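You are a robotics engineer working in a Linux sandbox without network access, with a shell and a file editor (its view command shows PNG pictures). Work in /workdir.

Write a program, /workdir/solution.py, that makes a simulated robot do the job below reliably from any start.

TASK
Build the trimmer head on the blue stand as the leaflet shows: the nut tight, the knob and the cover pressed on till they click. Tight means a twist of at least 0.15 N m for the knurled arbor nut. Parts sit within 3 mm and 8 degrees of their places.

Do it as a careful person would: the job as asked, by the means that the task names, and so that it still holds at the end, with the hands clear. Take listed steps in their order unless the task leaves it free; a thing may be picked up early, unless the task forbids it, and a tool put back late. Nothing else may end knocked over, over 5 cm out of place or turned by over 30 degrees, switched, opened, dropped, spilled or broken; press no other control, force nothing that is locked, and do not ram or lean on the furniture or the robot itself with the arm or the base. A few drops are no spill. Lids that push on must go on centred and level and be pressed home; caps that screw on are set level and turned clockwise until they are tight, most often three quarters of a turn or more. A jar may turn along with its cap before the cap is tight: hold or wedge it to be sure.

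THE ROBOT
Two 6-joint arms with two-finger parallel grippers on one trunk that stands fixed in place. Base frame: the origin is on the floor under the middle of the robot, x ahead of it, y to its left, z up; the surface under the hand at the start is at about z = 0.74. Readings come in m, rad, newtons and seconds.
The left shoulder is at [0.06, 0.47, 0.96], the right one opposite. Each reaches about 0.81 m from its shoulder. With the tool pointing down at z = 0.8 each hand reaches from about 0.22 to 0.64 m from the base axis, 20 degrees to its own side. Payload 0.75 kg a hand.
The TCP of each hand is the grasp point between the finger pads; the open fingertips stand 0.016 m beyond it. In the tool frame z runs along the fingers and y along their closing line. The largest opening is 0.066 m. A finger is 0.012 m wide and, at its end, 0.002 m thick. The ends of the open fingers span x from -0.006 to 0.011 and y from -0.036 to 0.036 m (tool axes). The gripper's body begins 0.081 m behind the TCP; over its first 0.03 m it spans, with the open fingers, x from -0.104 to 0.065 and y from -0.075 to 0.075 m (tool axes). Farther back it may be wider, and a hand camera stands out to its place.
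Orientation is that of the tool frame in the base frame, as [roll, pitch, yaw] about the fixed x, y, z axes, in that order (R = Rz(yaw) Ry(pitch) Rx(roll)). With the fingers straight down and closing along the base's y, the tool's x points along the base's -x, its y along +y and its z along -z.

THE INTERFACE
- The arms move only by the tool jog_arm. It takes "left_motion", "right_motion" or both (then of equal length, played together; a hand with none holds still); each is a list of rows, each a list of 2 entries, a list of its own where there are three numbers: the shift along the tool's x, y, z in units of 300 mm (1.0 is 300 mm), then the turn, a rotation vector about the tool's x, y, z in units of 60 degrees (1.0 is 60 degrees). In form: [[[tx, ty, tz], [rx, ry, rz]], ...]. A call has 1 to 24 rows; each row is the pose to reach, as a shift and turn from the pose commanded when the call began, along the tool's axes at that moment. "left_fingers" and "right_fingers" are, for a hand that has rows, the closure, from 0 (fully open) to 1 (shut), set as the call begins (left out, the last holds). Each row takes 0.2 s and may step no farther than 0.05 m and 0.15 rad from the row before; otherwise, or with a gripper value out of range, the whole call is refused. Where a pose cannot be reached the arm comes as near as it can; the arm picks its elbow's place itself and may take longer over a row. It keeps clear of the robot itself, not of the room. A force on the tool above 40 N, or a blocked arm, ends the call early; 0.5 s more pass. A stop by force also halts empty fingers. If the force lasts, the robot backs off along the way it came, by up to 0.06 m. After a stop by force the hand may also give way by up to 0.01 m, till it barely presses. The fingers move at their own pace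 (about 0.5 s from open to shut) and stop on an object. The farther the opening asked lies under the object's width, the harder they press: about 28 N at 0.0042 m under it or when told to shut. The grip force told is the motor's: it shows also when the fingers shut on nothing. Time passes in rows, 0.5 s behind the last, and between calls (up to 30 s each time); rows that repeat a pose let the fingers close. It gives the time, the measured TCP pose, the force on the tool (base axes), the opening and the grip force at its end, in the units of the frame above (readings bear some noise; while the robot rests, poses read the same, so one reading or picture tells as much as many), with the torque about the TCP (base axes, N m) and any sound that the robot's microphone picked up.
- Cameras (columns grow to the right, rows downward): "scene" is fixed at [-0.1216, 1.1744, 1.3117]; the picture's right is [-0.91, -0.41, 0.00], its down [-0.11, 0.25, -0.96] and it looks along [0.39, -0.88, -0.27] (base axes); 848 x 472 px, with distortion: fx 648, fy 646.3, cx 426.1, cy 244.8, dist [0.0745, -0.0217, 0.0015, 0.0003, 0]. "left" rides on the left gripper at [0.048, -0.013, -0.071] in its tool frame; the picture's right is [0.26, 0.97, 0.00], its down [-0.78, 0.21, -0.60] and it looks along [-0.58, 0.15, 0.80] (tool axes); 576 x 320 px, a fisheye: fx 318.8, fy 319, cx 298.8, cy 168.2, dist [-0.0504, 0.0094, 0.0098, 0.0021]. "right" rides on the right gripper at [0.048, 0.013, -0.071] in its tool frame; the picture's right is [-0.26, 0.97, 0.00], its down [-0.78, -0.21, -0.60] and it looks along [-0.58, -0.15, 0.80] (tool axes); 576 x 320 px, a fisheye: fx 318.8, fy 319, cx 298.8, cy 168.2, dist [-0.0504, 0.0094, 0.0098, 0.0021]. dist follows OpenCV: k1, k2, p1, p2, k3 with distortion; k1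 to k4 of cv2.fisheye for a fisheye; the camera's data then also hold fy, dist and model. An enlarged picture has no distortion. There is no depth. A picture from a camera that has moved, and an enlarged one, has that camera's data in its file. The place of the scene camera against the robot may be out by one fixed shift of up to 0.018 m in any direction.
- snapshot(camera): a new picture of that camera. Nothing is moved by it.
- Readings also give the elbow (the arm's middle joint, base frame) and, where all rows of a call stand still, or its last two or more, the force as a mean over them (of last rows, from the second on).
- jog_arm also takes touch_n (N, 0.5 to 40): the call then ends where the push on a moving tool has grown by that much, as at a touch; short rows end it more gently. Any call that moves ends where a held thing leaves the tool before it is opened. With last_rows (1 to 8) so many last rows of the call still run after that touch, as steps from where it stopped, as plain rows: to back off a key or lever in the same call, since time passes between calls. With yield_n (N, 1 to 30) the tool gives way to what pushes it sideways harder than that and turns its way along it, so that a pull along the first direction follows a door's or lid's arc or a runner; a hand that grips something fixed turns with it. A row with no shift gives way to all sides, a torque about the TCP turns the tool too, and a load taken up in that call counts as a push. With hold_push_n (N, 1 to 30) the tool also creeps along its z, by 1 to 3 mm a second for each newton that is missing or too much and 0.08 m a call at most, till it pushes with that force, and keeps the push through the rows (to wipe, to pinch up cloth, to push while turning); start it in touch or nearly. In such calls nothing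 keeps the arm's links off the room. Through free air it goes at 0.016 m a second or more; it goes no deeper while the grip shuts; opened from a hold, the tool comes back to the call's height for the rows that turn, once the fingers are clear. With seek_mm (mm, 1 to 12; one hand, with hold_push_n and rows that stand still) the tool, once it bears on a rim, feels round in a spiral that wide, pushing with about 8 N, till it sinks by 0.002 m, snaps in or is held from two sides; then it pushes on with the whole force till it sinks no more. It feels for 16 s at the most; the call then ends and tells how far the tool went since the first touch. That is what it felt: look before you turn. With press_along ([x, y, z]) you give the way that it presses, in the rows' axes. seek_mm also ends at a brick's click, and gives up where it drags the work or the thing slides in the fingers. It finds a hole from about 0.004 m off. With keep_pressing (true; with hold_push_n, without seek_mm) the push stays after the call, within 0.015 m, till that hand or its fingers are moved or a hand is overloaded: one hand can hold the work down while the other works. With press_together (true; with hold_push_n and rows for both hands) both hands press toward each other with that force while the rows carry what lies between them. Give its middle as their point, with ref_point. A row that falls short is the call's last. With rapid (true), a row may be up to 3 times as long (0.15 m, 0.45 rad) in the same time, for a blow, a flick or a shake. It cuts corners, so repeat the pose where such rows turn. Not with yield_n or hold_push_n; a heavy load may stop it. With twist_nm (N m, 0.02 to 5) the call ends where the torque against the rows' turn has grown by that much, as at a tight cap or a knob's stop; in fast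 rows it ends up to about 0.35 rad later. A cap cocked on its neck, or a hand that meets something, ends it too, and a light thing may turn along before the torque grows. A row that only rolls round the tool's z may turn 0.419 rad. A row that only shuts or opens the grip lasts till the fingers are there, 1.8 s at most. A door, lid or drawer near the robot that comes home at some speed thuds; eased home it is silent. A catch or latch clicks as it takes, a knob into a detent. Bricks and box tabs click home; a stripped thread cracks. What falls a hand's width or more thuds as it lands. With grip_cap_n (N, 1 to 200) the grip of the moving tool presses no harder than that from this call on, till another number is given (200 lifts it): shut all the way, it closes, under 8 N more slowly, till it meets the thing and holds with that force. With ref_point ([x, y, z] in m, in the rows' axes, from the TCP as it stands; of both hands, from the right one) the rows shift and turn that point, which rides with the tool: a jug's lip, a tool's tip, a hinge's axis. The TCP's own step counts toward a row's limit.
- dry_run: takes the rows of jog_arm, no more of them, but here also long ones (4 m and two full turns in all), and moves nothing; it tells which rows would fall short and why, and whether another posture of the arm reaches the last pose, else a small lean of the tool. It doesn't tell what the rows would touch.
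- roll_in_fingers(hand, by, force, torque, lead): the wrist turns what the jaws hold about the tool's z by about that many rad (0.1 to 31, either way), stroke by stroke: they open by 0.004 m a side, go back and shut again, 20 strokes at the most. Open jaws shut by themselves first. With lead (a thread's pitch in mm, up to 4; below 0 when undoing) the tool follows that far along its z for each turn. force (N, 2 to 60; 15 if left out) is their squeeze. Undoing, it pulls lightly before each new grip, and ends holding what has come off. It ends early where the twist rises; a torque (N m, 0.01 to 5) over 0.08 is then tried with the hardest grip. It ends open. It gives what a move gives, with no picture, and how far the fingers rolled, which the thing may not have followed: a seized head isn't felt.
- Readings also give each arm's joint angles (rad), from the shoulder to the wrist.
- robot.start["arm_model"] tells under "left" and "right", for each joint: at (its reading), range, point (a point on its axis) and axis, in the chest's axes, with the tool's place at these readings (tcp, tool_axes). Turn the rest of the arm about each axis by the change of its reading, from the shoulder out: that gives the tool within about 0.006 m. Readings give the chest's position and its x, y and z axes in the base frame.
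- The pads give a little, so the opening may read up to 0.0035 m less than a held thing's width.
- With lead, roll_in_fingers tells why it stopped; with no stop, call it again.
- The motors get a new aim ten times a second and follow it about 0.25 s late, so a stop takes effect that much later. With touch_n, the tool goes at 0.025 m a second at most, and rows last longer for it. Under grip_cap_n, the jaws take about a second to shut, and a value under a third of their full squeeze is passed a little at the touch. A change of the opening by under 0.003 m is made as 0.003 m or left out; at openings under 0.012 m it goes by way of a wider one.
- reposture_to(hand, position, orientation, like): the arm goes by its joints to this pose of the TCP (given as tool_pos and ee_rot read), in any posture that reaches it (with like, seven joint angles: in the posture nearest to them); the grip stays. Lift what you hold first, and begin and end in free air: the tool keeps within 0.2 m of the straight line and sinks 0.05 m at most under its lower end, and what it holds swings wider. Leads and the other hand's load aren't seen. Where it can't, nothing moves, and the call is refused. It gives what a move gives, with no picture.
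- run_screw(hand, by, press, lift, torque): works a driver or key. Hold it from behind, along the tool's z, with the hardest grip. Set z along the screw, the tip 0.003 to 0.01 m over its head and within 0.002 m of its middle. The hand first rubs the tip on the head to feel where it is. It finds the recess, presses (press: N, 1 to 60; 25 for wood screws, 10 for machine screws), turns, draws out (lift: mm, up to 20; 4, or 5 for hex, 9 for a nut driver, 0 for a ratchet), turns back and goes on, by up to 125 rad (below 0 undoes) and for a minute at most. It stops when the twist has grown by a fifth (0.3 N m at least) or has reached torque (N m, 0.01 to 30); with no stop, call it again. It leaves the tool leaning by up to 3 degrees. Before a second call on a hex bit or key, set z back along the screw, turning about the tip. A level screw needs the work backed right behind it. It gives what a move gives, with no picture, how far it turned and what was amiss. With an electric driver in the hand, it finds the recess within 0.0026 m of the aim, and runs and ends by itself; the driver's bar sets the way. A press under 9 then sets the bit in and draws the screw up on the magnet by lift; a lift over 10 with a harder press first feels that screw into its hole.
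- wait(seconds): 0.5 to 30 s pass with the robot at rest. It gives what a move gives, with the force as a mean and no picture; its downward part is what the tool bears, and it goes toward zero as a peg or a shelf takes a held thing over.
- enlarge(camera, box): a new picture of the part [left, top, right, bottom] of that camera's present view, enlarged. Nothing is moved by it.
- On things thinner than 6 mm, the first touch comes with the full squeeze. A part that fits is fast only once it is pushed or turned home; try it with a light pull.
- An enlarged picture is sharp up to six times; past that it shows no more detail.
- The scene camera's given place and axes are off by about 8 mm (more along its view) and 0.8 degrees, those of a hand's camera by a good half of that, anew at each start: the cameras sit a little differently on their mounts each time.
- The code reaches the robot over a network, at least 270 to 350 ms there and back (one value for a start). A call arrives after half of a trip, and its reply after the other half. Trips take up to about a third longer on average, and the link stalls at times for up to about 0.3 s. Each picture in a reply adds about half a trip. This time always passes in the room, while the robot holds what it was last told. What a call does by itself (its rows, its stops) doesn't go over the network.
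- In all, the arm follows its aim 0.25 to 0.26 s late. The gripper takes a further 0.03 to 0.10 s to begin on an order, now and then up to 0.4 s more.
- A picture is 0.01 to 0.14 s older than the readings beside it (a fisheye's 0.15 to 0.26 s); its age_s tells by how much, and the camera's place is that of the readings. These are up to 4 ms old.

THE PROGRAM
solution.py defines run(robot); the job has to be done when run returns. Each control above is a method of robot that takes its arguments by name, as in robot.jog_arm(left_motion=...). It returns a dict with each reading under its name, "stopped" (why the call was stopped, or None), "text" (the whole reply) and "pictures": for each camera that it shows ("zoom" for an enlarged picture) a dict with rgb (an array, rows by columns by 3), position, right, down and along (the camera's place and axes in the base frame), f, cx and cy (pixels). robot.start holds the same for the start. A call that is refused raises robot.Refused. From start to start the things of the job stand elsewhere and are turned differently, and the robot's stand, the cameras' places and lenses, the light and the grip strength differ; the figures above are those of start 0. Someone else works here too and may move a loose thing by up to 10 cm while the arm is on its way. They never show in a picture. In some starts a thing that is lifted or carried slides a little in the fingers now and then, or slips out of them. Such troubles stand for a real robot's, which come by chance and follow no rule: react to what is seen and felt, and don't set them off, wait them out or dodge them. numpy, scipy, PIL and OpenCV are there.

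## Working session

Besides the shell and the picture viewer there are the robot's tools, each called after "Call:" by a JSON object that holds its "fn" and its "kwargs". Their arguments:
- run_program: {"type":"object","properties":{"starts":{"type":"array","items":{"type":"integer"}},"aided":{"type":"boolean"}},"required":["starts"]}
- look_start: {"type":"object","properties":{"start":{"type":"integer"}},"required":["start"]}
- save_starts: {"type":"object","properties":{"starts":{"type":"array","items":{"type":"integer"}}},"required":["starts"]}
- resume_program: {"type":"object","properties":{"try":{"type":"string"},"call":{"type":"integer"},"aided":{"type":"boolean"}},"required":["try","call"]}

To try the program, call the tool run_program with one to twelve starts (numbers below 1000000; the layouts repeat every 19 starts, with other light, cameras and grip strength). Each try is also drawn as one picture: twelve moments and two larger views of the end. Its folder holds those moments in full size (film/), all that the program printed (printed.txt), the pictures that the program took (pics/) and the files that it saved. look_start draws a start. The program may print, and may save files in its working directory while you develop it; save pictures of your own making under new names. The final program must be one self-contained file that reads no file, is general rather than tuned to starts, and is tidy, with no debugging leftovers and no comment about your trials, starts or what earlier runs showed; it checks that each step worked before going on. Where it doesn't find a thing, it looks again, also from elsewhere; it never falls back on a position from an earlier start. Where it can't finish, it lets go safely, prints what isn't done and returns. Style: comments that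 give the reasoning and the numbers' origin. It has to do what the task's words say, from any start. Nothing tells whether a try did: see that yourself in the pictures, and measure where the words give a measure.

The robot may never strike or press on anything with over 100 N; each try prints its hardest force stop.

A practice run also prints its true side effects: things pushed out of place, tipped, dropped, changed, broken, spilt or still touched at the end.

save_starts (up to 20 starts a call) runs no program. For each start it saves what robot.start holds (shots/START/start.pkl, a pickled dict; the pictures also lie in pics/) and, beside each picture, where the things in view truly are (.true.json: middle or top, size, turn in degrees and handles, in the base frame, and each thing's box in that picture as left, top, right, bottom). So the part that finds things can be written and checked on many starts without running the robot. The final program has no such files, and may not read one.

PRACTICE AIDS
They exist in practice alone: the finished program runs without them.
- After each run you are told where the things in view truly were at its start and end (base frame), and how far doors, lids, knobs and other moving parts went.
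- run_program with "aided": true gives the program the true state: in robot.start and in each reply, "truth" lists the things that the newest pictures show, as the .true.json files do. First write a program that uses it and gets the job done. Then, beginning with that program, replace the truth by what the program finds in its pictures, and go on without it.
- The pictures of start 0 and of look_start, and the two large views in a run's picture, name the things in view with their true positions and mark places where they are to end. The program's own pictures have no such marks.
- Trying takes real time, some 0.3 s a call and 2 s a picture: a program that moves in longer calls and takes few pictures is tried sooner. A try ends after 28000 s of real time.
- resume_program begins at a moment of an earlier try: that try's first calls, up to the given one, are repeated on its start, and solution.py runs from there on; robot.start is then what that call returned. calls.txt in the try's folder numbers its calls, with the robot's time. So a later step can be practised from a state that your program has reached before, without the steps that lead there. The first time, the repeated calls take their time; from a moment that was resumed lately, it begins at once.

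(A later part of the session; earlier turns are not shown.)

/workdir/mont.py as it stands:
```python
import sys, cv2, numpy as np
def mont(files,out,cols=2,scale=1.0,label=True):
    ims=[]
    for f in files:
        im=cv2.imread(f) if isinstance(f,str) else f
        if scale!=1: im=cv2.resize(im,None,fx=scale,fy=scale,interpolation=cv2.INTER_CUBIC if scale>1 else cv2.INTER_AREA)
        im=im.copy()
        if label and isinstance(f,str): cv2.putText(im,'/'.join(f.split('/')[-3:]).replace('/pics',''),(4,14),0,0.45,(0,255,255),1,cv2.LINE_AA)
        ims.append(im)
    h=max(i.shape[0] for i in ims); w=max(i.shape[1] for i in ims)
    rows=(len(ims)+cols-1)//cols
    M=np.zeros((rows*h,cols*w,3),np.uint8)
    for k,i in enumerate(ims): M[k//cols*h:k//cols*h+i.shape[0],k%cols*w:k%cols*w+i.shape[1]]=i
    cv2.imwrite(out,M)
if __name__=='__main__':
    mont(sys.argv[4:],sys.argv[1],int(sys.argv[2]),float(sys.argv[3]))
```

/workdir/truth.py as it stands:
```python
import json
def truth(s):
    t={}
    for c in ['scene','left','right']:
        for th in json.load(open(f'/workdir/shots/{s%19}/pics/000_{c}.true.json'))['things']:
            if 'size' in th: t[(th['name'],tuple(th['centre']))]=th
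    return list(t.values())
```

View /workdir/v/a.png

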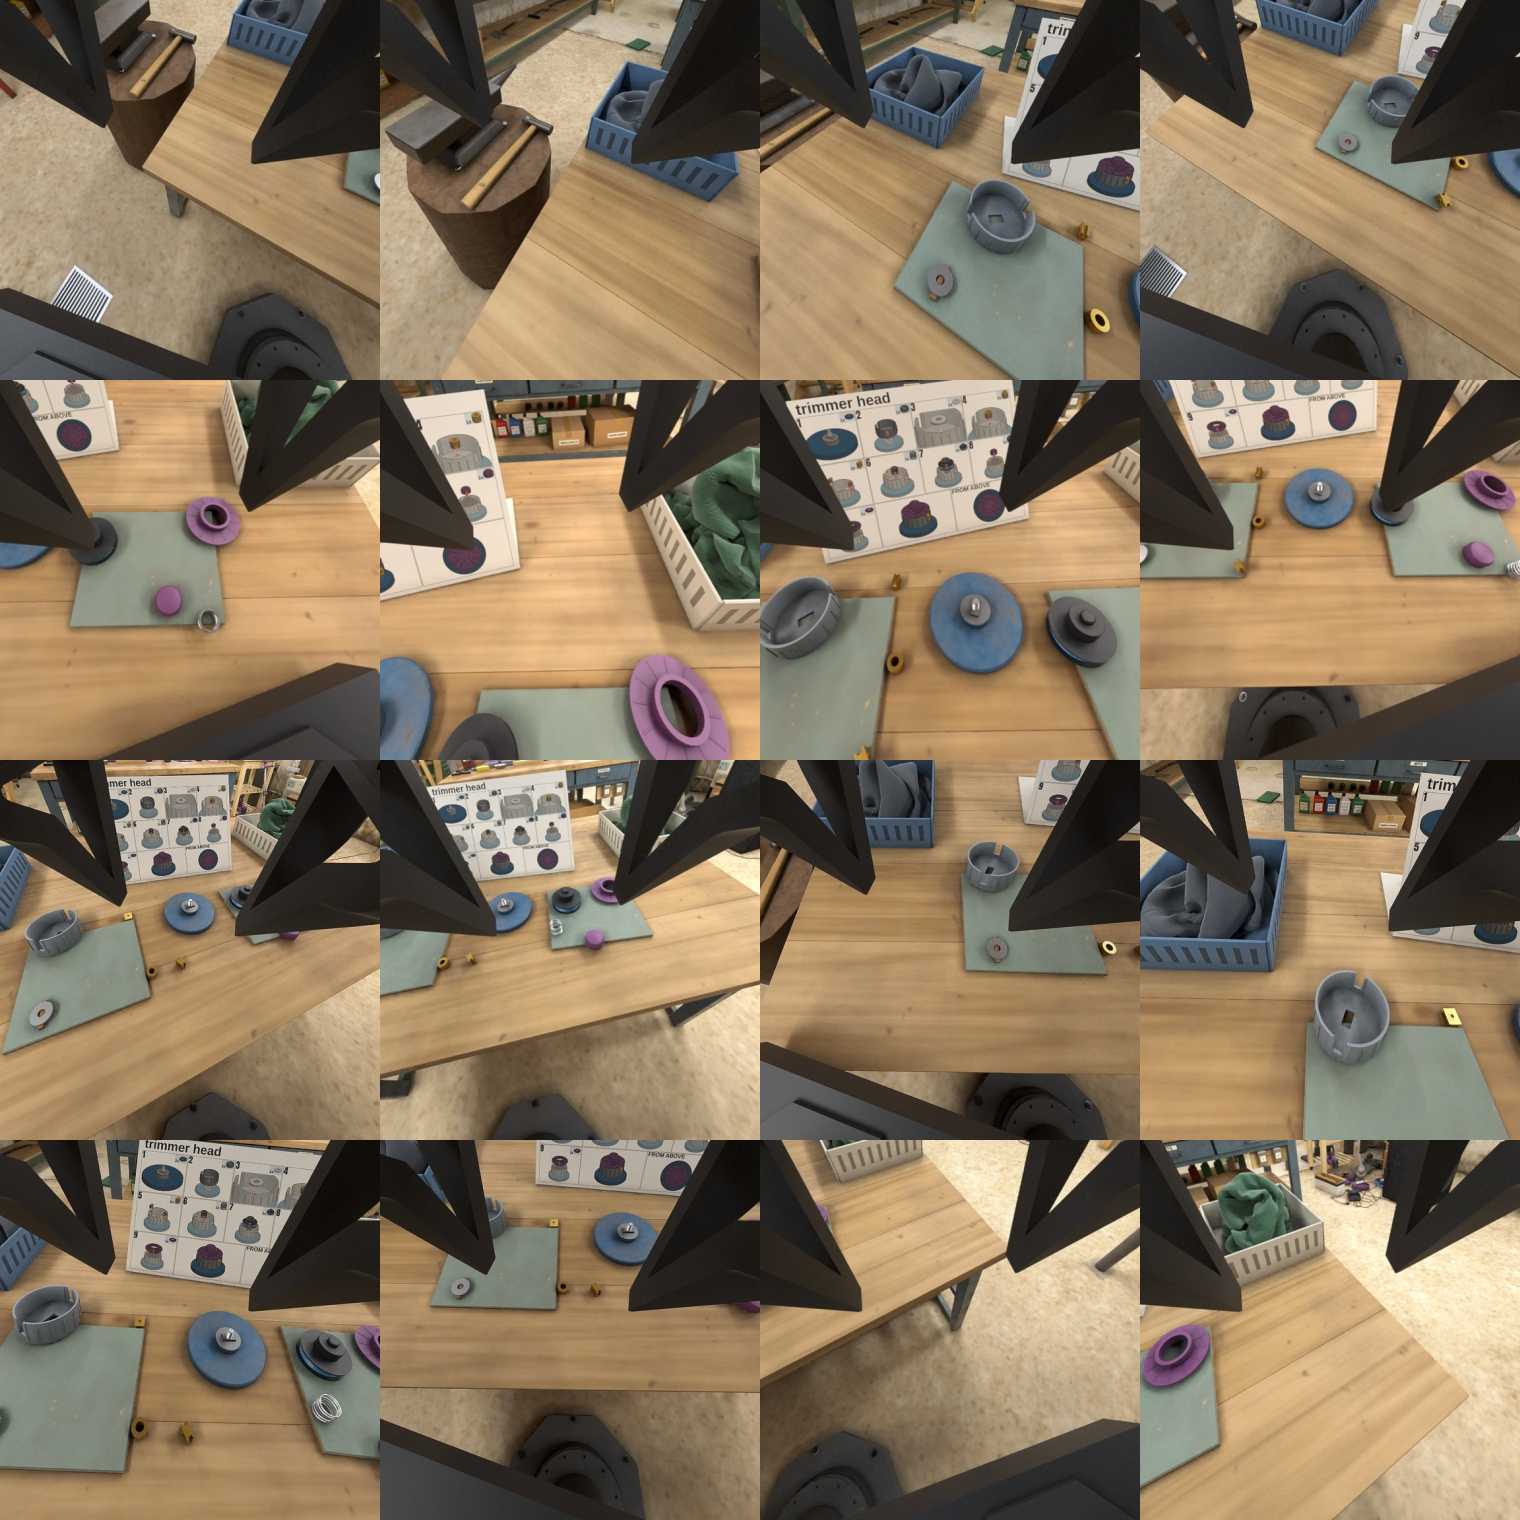

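```bash
cd /workdir && ls && wc -l src/*.py dev/*.py dv.py
```

```text
build.sh
cal007.pkl
dev
dv.py
fing.pkl
maps.py
maps2.py
mont.py
pics
plot.py
runs
shapes_dev.py
shots
solution.py
src
standobs.pkl
start0
t1.py
t10.py
t11.py
t12.py
t13.py
t14.py
t2.py
t3.py
t4.py
t5.py
t6.py
t7.py
t8.py
t9.py
t9b.py
t9c.py
truth.py
v
  100 src/00_head.py
   92 src/10_shape.py
  156 src/15_parts.py
  191 src/20_fit.py
  283 src/30_arm.py
   48 src/40_calibrate.py
   42 dev/base0.py
   65 dev/base1.py
   43 dev/c2.py
   44 dev/collect.py
   18 dev/e1.py
   31 dev/e2.py
   22 dev/e3.py
   32 dev/e4.py
  112 dv.py
 1279 total
```

```bash
cd /workdir && cat src/00_head.py src/10_shape.py src/15_parts.py
```

```text
"""Builds the trimmer head on the blue stand.

The leaflet's order: housing on the stand's key, washer, nut, two eyelets, spring,
spool, knob, cover.

The arms read their pose several degrees wrong and their joints stick, while the fits
have about a millimetre of play. So each part has an edge model that is fitted to
enlarged pictures of the hand cameras, and each grasp and each fit is steered by where
part, fingers and seat lie to one another in such pictures.

Poses are 4 x 4 matrices in metres and radians; the part models are in millimetres.
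"""
import cv2
import numpy as np
from scipy.optimize import least_squares
from scipy.spatial.transform import Rotation

MM = 1e-3
DEG = np.pi / 180
UP = np.array([0.0, 0.0, 1.0])


class Trouble(Exception):
    """A step did not work out; the text says what was seen or felt."""


# ----------------------------------------------------------------------------- poses

def rot(v):
    """Rotation matrix of a rotation vector."""
    return cv2.Rodrigues(np.asarray(v, float))[0]


def rotvec(R):
    return Rotation.from_matrix(R).as_rotvec()


def pose(R=None, p=(0, 0, 0)):
    T = np.eye(4)
    T[:3, 3] = p
    if R is not None:
        T[:3, :3] = R
    return T


def inv(T):
    return pose(T[:3, :3].T, -T[:3, :3].T @ T[:3, 3])


def apply(T, points):
    return np.asarray(points) @ T[:3, :3].T + T[:3, 3]


def shift(x=0.0, y=0.0, z=0.0):
    return pose(None, (x, y, z))


def spin(angle):
    return pose(rot(UP * angle))


def norm(v):
    return float(np.linalg.norm(v))


def unit(v):
    return np.asarray(v, float) / max(norm(v), 1e-12)


def wrap(angle, period=2 * np.pi):
    return (angle + period / 2) % period - period / 2


def between(a, b):
    """The angle between two directions."""
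    return float(np.arccos(np.clip(unit(a) @ unit(b), -1, 1)))


def swing(a, b):
    """The least rotation that takes direction a to direction b."""
    return rot(unit(np.cross(a, b)) * between(a, b))


def heading(v):
    return float(np.arctan2(v[1], v[0]))


def flat(angle):
    return np.array([np.cos(angle), np.sin(angle), 0.0])


def nudged(T, d):
    """T shifted by d[:3] and turned about its own origin by d[3:], both in outer axes."""
    return pose(rot(d[3:]) @ T[:3, :3], T[:3, 3] + d[:3])


def gap(A, B):
    """The d for which nudged(A, d) is B."""
    return np.r_[B[:3, 3] - A[:3, 3], rotvec(B[:3, :3] @ A[:3, :3].T)]


# ----------------------------------------------------------------------- part models

class Shape:
    """The edges that a part shows in a picture, and the solids that hide edges (mm)."""

    def __init__(self, name, spacing, fold=0, turnable=False):
        self.name = name
        self.spacing = spacing      # between the sampled points of an edge
        self.fold = fold            # how often it repeats round its z; 0 for a round part
        self.turnable = turnable    # either end may be up
        self.points = np.zeros((0, 3))
        self.tangents = np.zeros((0, 3))
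        self.walls = []
        self.brows = []             # rounded rims (r, z), which show only as an outline
        self.tubes = []             # (inner r, outer r, low z, high z)
        self.boxes, self.cuts = [], []

    @property
    def height(self):
        return max([tube[3] for tube in self.tubes] + [hi[2] for _, hi in self.boxes]) * MM

    @property
    def radius(self):
        return max([tube[1] for tube in self.tubes] + [norm(hi[:2]) for _, hi in self.boxes]) * MM

    @property
    def extent(self):
        """The radius of a ball round the middle that holds the part."""
        return float(np.hypot(self.radius, self.height / 2))

    def middle(self, T):
        return apply(T, UP * self.height / 2)

    def add(self, points, tangents):
        self.points = np.vstack([self.points, points])
        self.tangents = np.vstack([self.tangents, tangents])

    def ring(self, r, z, keep=None):
        n = max(12, int(2 * np.pi * round(r) / self.spacing))
        a = (np.arange(n) + 0.5) * 2 * np.pi / n
        if keep:
            a = a[keep(a)]
        self.add(np.c_[r * np.cos(a), r * np.sin(a), np.full(len(a), z)],
                  np.c_[-np.sin(a), np.cos(a), np.zeros(len(a))])

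    def line(self, a, b):
        a, b = np.array(a, float), np.array(b, float)
        n = max(2, int(round(norm(b - a)) / self.spacing))
        self.add(a + np.outer((np.arange(n) + 0.5) / n, b - a), np.tile(unit(b - a), (n, 1)))

    def path(self, corners):
        for a, b in zip(corners, corners[1:]):
            self.line(a, b)

    def wall(self, r, z0, z1):
        """A cylinder wall, whose two outlines depend on where it is seen from."""
        self.walls.append((r, z0, z1))

    def edges(self, eye):
        """Edge points and their directions for a camera at eye (part frame, mm)."""
        points, tangents = [self.points], [self.tangents]
        for r, z0, z1 in self.walls:
            if norm(eye[:2]) > 1.15 * r:
                n = max(2, int(round(z1 - z0) / self.spacing))
                z = z0 + (np.arange(n) + 0.5) / n * (z1 - z0)
                for side in (-1, 1):
                    a = heading(eye) + side * np.arccos(r / norm(eye[:2]))
                    points.append(r * flat(a) + np.outer(z, UP))
                    tangents.append(np.tile(UP, (n, 1)))
        for r, z in self.brows:
            a = np.arange(0, 2 * np.pi, self.spacing / r)
            a = a[eye[0] * np.cos(a) + eye[1] * np.sin(a) < r]
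            points.append(np.c_[r * np.cos(a), r * np.sin(a), 0 * a + z])
            tangents.append(np.c_[-np.sin(a), np.cos(a), 0 * a])
        return np.vstack(points), np.vstack(tangents)

    def hides(self, P, grow):
        return self.holds(P, grow)

    def holds(self, P, grow=0.0):
        """Which points (part frame, mm) lie in the part, grown by so much."""
        r, z = np.hypot(P[..., 0], P[..., 1]), P[..., 2]
        inside = np.zeros(r.shape, bool)
        for r0, r1, z0, z1 in self.tubes:
            inside |= (r >= r0 - grow * (r0 > 0)) & (r < r1 + grow) & (z > z0 - grow) & (z < z1 + grow)
        for lo, hi in self.boxes:
            inside |= ((P > np.array(lo) - grow) & (P < np.array(hi) + grow)).all(-1)
        for lo, hi in self.cuts:
            inside &= ~((P > np.array(lo) + grow) & (P < np.array(hi) - grow)).all(-1)
        return inside


def rectangle(shape, x, y, z):
    shape.path([(x, y, z), (-x, y, z), (-x, -y, z), (x, -y, z), (x, y, z)])


# The sizes below were measured by fitting the models to pictures taken from many sides.

def stand_shape():
    s = Shape("stand", 2.5, fold=2)
    for r, z in (65.7, 2), (65.7, 14), (63.7, 16), (20.75, 16), (20.75, 29.4), (20.3, 30):
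        s.ring(r, z)
    s.wall(20.75, 16, 29.4)
    s.spacing = 1.2
    s.ring(3.95, 51.45)
    for x, y, z in (11, 5.95, 30), (11, 5.95, 33.4), (9.95, 4.95, 34.4):     # the key
        rectangle(s, x, y, z)
    s.tubes = [(0, 65.7, 0, 14), (0, 63.7, 0, 16), (0, 20.75, 0, 29.4), (0, 20.3, 0, 30),
               (0, 5, 0, 50.4), (0, 3.95, 0, 51.45)]
    s.boxes = [((-11, -5.95, 0), (11, 5.95, 33.4)), ((-9.95, -4.95, 0), (9.95, 4.95, 34.4))]
    return s


def housing_shape():
    """A cup with the key's hole in its floor and a slot at either end of its x."""
    s = Shape("housing", 2.2, fold=2)
    for r, z in (47.8, 42), (44.9, 42), (47.75, 0), (43.8, 5):
        s.ring(r, z, keep=lambda a: np.abs(np.sin(a)) > 0.3)
    s.spacing = 1.3
    for z in 0, 5:
        rectangle(s, 11.4, 6.43, z)
    for x in -47.3, -43.35, 43.35, 47.3:
        s.path([(x, 6.35, 39), (x, 6.35, 12.9), (x, -6.35, 12.9), (x, -6.35, 39)])
    s.tubes = [(0, 47.75, 0, 5), (44.9, 47.75, 0, 42), (43.8, 47.75, 0, 40.5)]
    s.cuts = [((-11.4, -6.43, -5), (11.4, 6.43, 6)), ((-60, -6.35, 12.9), (60, 6.35, 60))]
    return s


def washer_shape():
    s = Shape("washer", 1.0, turnable=True)
    for r, z in (15.9, 3), (15.9, 0), (5.4, 3), (5.4, 0.65):
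        s.ring(r, z)
    s.tubes = [(5.4, 15.9, 0.6, 3), (6, 15.9, 0, 3)]
    return s


def nut_shape():
    s = Shape("nut", 0.9, turnable=True)
    for r, z in (9.87, 16), (10.16, 1.05), (5.26, 16), (5.26, 1.05):
        s.ring(r, z)
    s.wall(10.16, 1, 15)
    s.tubes = [(5.26, 10.16, 1, 15), (5.26, 9.87, 1, 16), (6.3, 9.2, 0, 16)]
    return s


def eyelet_shape():
    """An H in section; its two faces look along x, and its grooves widen at the bottom."""
    s = Shape("eyelet", 0.9, fold=2)
    half = [(5, -9), (5, 9), (2.45, 9), (2.45, 6), (-2.45, 6), (-2.45, 9), (-5, 9)]
    a = np.arange(20) * np.pi / 10
    for i in 1, -1:
        s.path([(i * x, i * y, 20) for x, y in half])
        s.line((i * 5, -9, 0), (i * 5, 9, 0))
        for j in 1, -1:
            s.line((i * 5, j * 9, 0), (i * 5, j * 9, 20))
            s.line((i * 2.45, j * 9, 3), (i * 2.45, j * 9, 20))
        for r in 2.4, 4.8:      # the boss on the face and the dark hole in it
            s.add(np.c_[np.full(20, i * 5.65), r * np.cos(a), 10 + r * np.sin(a)],
                  np.c_[0 * a, -np.sin(a), np.cos(a)])
    s.boxes = [((-5, -9, 0), (-2.45, 9, 20)), ((2.45, -9, 0), (5, 9, 20)), ((-5, -6, 2), (5, 6, 20))]
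    return s


class Spring(Shape):
    """Six turns of wire, closer at the ends. Its edges are the wire's two outlines."""

    RADIUS, WIRE = 12.35, 0.95
    TURNS, HEIGHTS = [0, 1, 5, 6], [1.05, 3.2, 24.8, 26.95]

    def __init__(self):
        super().__init__("spring", 3, fold=1, turnable=True)
        t = (np.arange(150) + 0.5) / 25
        a = 2 * np.pi * t
        wire = np.c_[self.RADIUS * np.cos(a), self.RADIUS * np.sin(a), np.interp(t, self.TURNS, self.HEIGHTS)]
        self.add(wire, [unit(d) for d in np.gradient(wire, axis=0)])
        self.tubes = [(self.RADIUS - self.WIRE, self.RADIUS + self.WIRE, 0, 28)]

    def edges(self, eye):
        aside = np.cross(self.tangents, eye - self.points)
        aside *= self.WIRE / np.linalg.norm(aside, axis=1, keepdims=True)
        return np.vstack([self.points + aside, self.points - aside]), np.vstack([self.tangents] * 2)

    def hides(self, P, grow):
        near = self.holds(P)
        x, y, z = P[near].T
        turns = (np.arctan2(y, x) / (2 * np.pi) % 1)[:, None] + np.arange(6)
        rise = np.abs(z[:, None] - np.interp(turns, self.TURNS, self.HEIGHTS)).min(1)
        near[near] = np.hypot(np.hypot(x, y) - self.RADIUS, rise) < self.WIRE + grow / 3
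        return near


def spool_shape():
    s = Shape("spool", 2)
    for r, z in (37.8, 0.2), (37.8, 3), (37.8, 18.1), (37.8, 21), (18.85, 21), (18.85, 41.5):
        s.ring(r, z)
    s.wall(18.85, 21, 41.5)
    s.spacing = 1.3
    for r, z in (7.86, 41.5), (7.86, 48.35), (6.46, 50):      # the peg
        s.ring(r, z)
    s.tubes = [(0, 37.8, 0, 3), (0, 33, 0, 21), (0, 37.8, 18.1, 21), (0, 18.85, 0, 41.5),
               (0, 7.86, 0, 48.35), (0, 6.46, 0, 50)]
    return s


def knob_shape():
    s = Shape("knob", 1.5)
    s.ring(16.76, 20.7)
    s.ring(19.73, 0.9)
    s.wall(19.73, 1, 15.7)
    s.brows = [(19.73, 15.7)]
    s.tubes = [(0, 19.73, 0.9, 15.7), (0, 16.76, 0, 20.7)]
    return s


def cover_shape():
    s = Shape("cover", 2)
    for r, z in (48.8, 8.4), (48.8, 10), (26.35, 10), (26.35, 24), (21.3, 24), (21.3, 8.4):
        s.ring(r, z)
    s.wall(26.35, 10, 24)
    s.tubes = [(21.3, 48.8, 8.4, 10), (21.3, 26.35, 8.4, 24), (41, 43.5, 0, 9)]
    return s


STAND, HOUSING, WASHER, NUT = stand_shape(), housing_shape(), washer_shape(), nut_shape()
EYELET, SPRING, SPOOL, KNOB, COVER = eyelet_shape(), Spring(), spool_shape(), knob_shape(), cover_shape()


class Fingers(Shape):
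    """Both fingers at an opening (m), in the frame of their tips: two hollow wedges."""

    def __init__(self, opening):
        super().__init__("fingers", 1.3, fold=1)
        self.half = opening / MM / 2
        for side in (-1, 1):
            def corner(x, z, out=0.0):
                return x, side * (self.half + out - 0.097 * z), z
            self.path([corner(-22.65, -51), corner(-5.05, 0), corner(5.05, 0), corner(14.25, -46)])
            self.path([corner(-12.61, -51), corner(-1.08, -17.78), corner(4.62, -46)])
            self.line(corner(5.05, 0, 1.65), corner(14.53, -46, 16.95))

    def holds(self, P, grow=0.0):
        x, y, back = P[..., 0], np.abs(P[..., 1]) - self.half, -P[..., 2]
        wedge = (x > -5.05 - 0.345 * back - grow) & (x < 5.05 + 0.2 * back + grow)
        knuckle = (np.hypot(x - 16, back - 60) < 15 + grow)
        return ((back > -grow) & (back < 100) & (wedge | knuckle)
                & (y > 0.097 * back - grow) & (y < 1.65 + 0.43 * back + grow))
```

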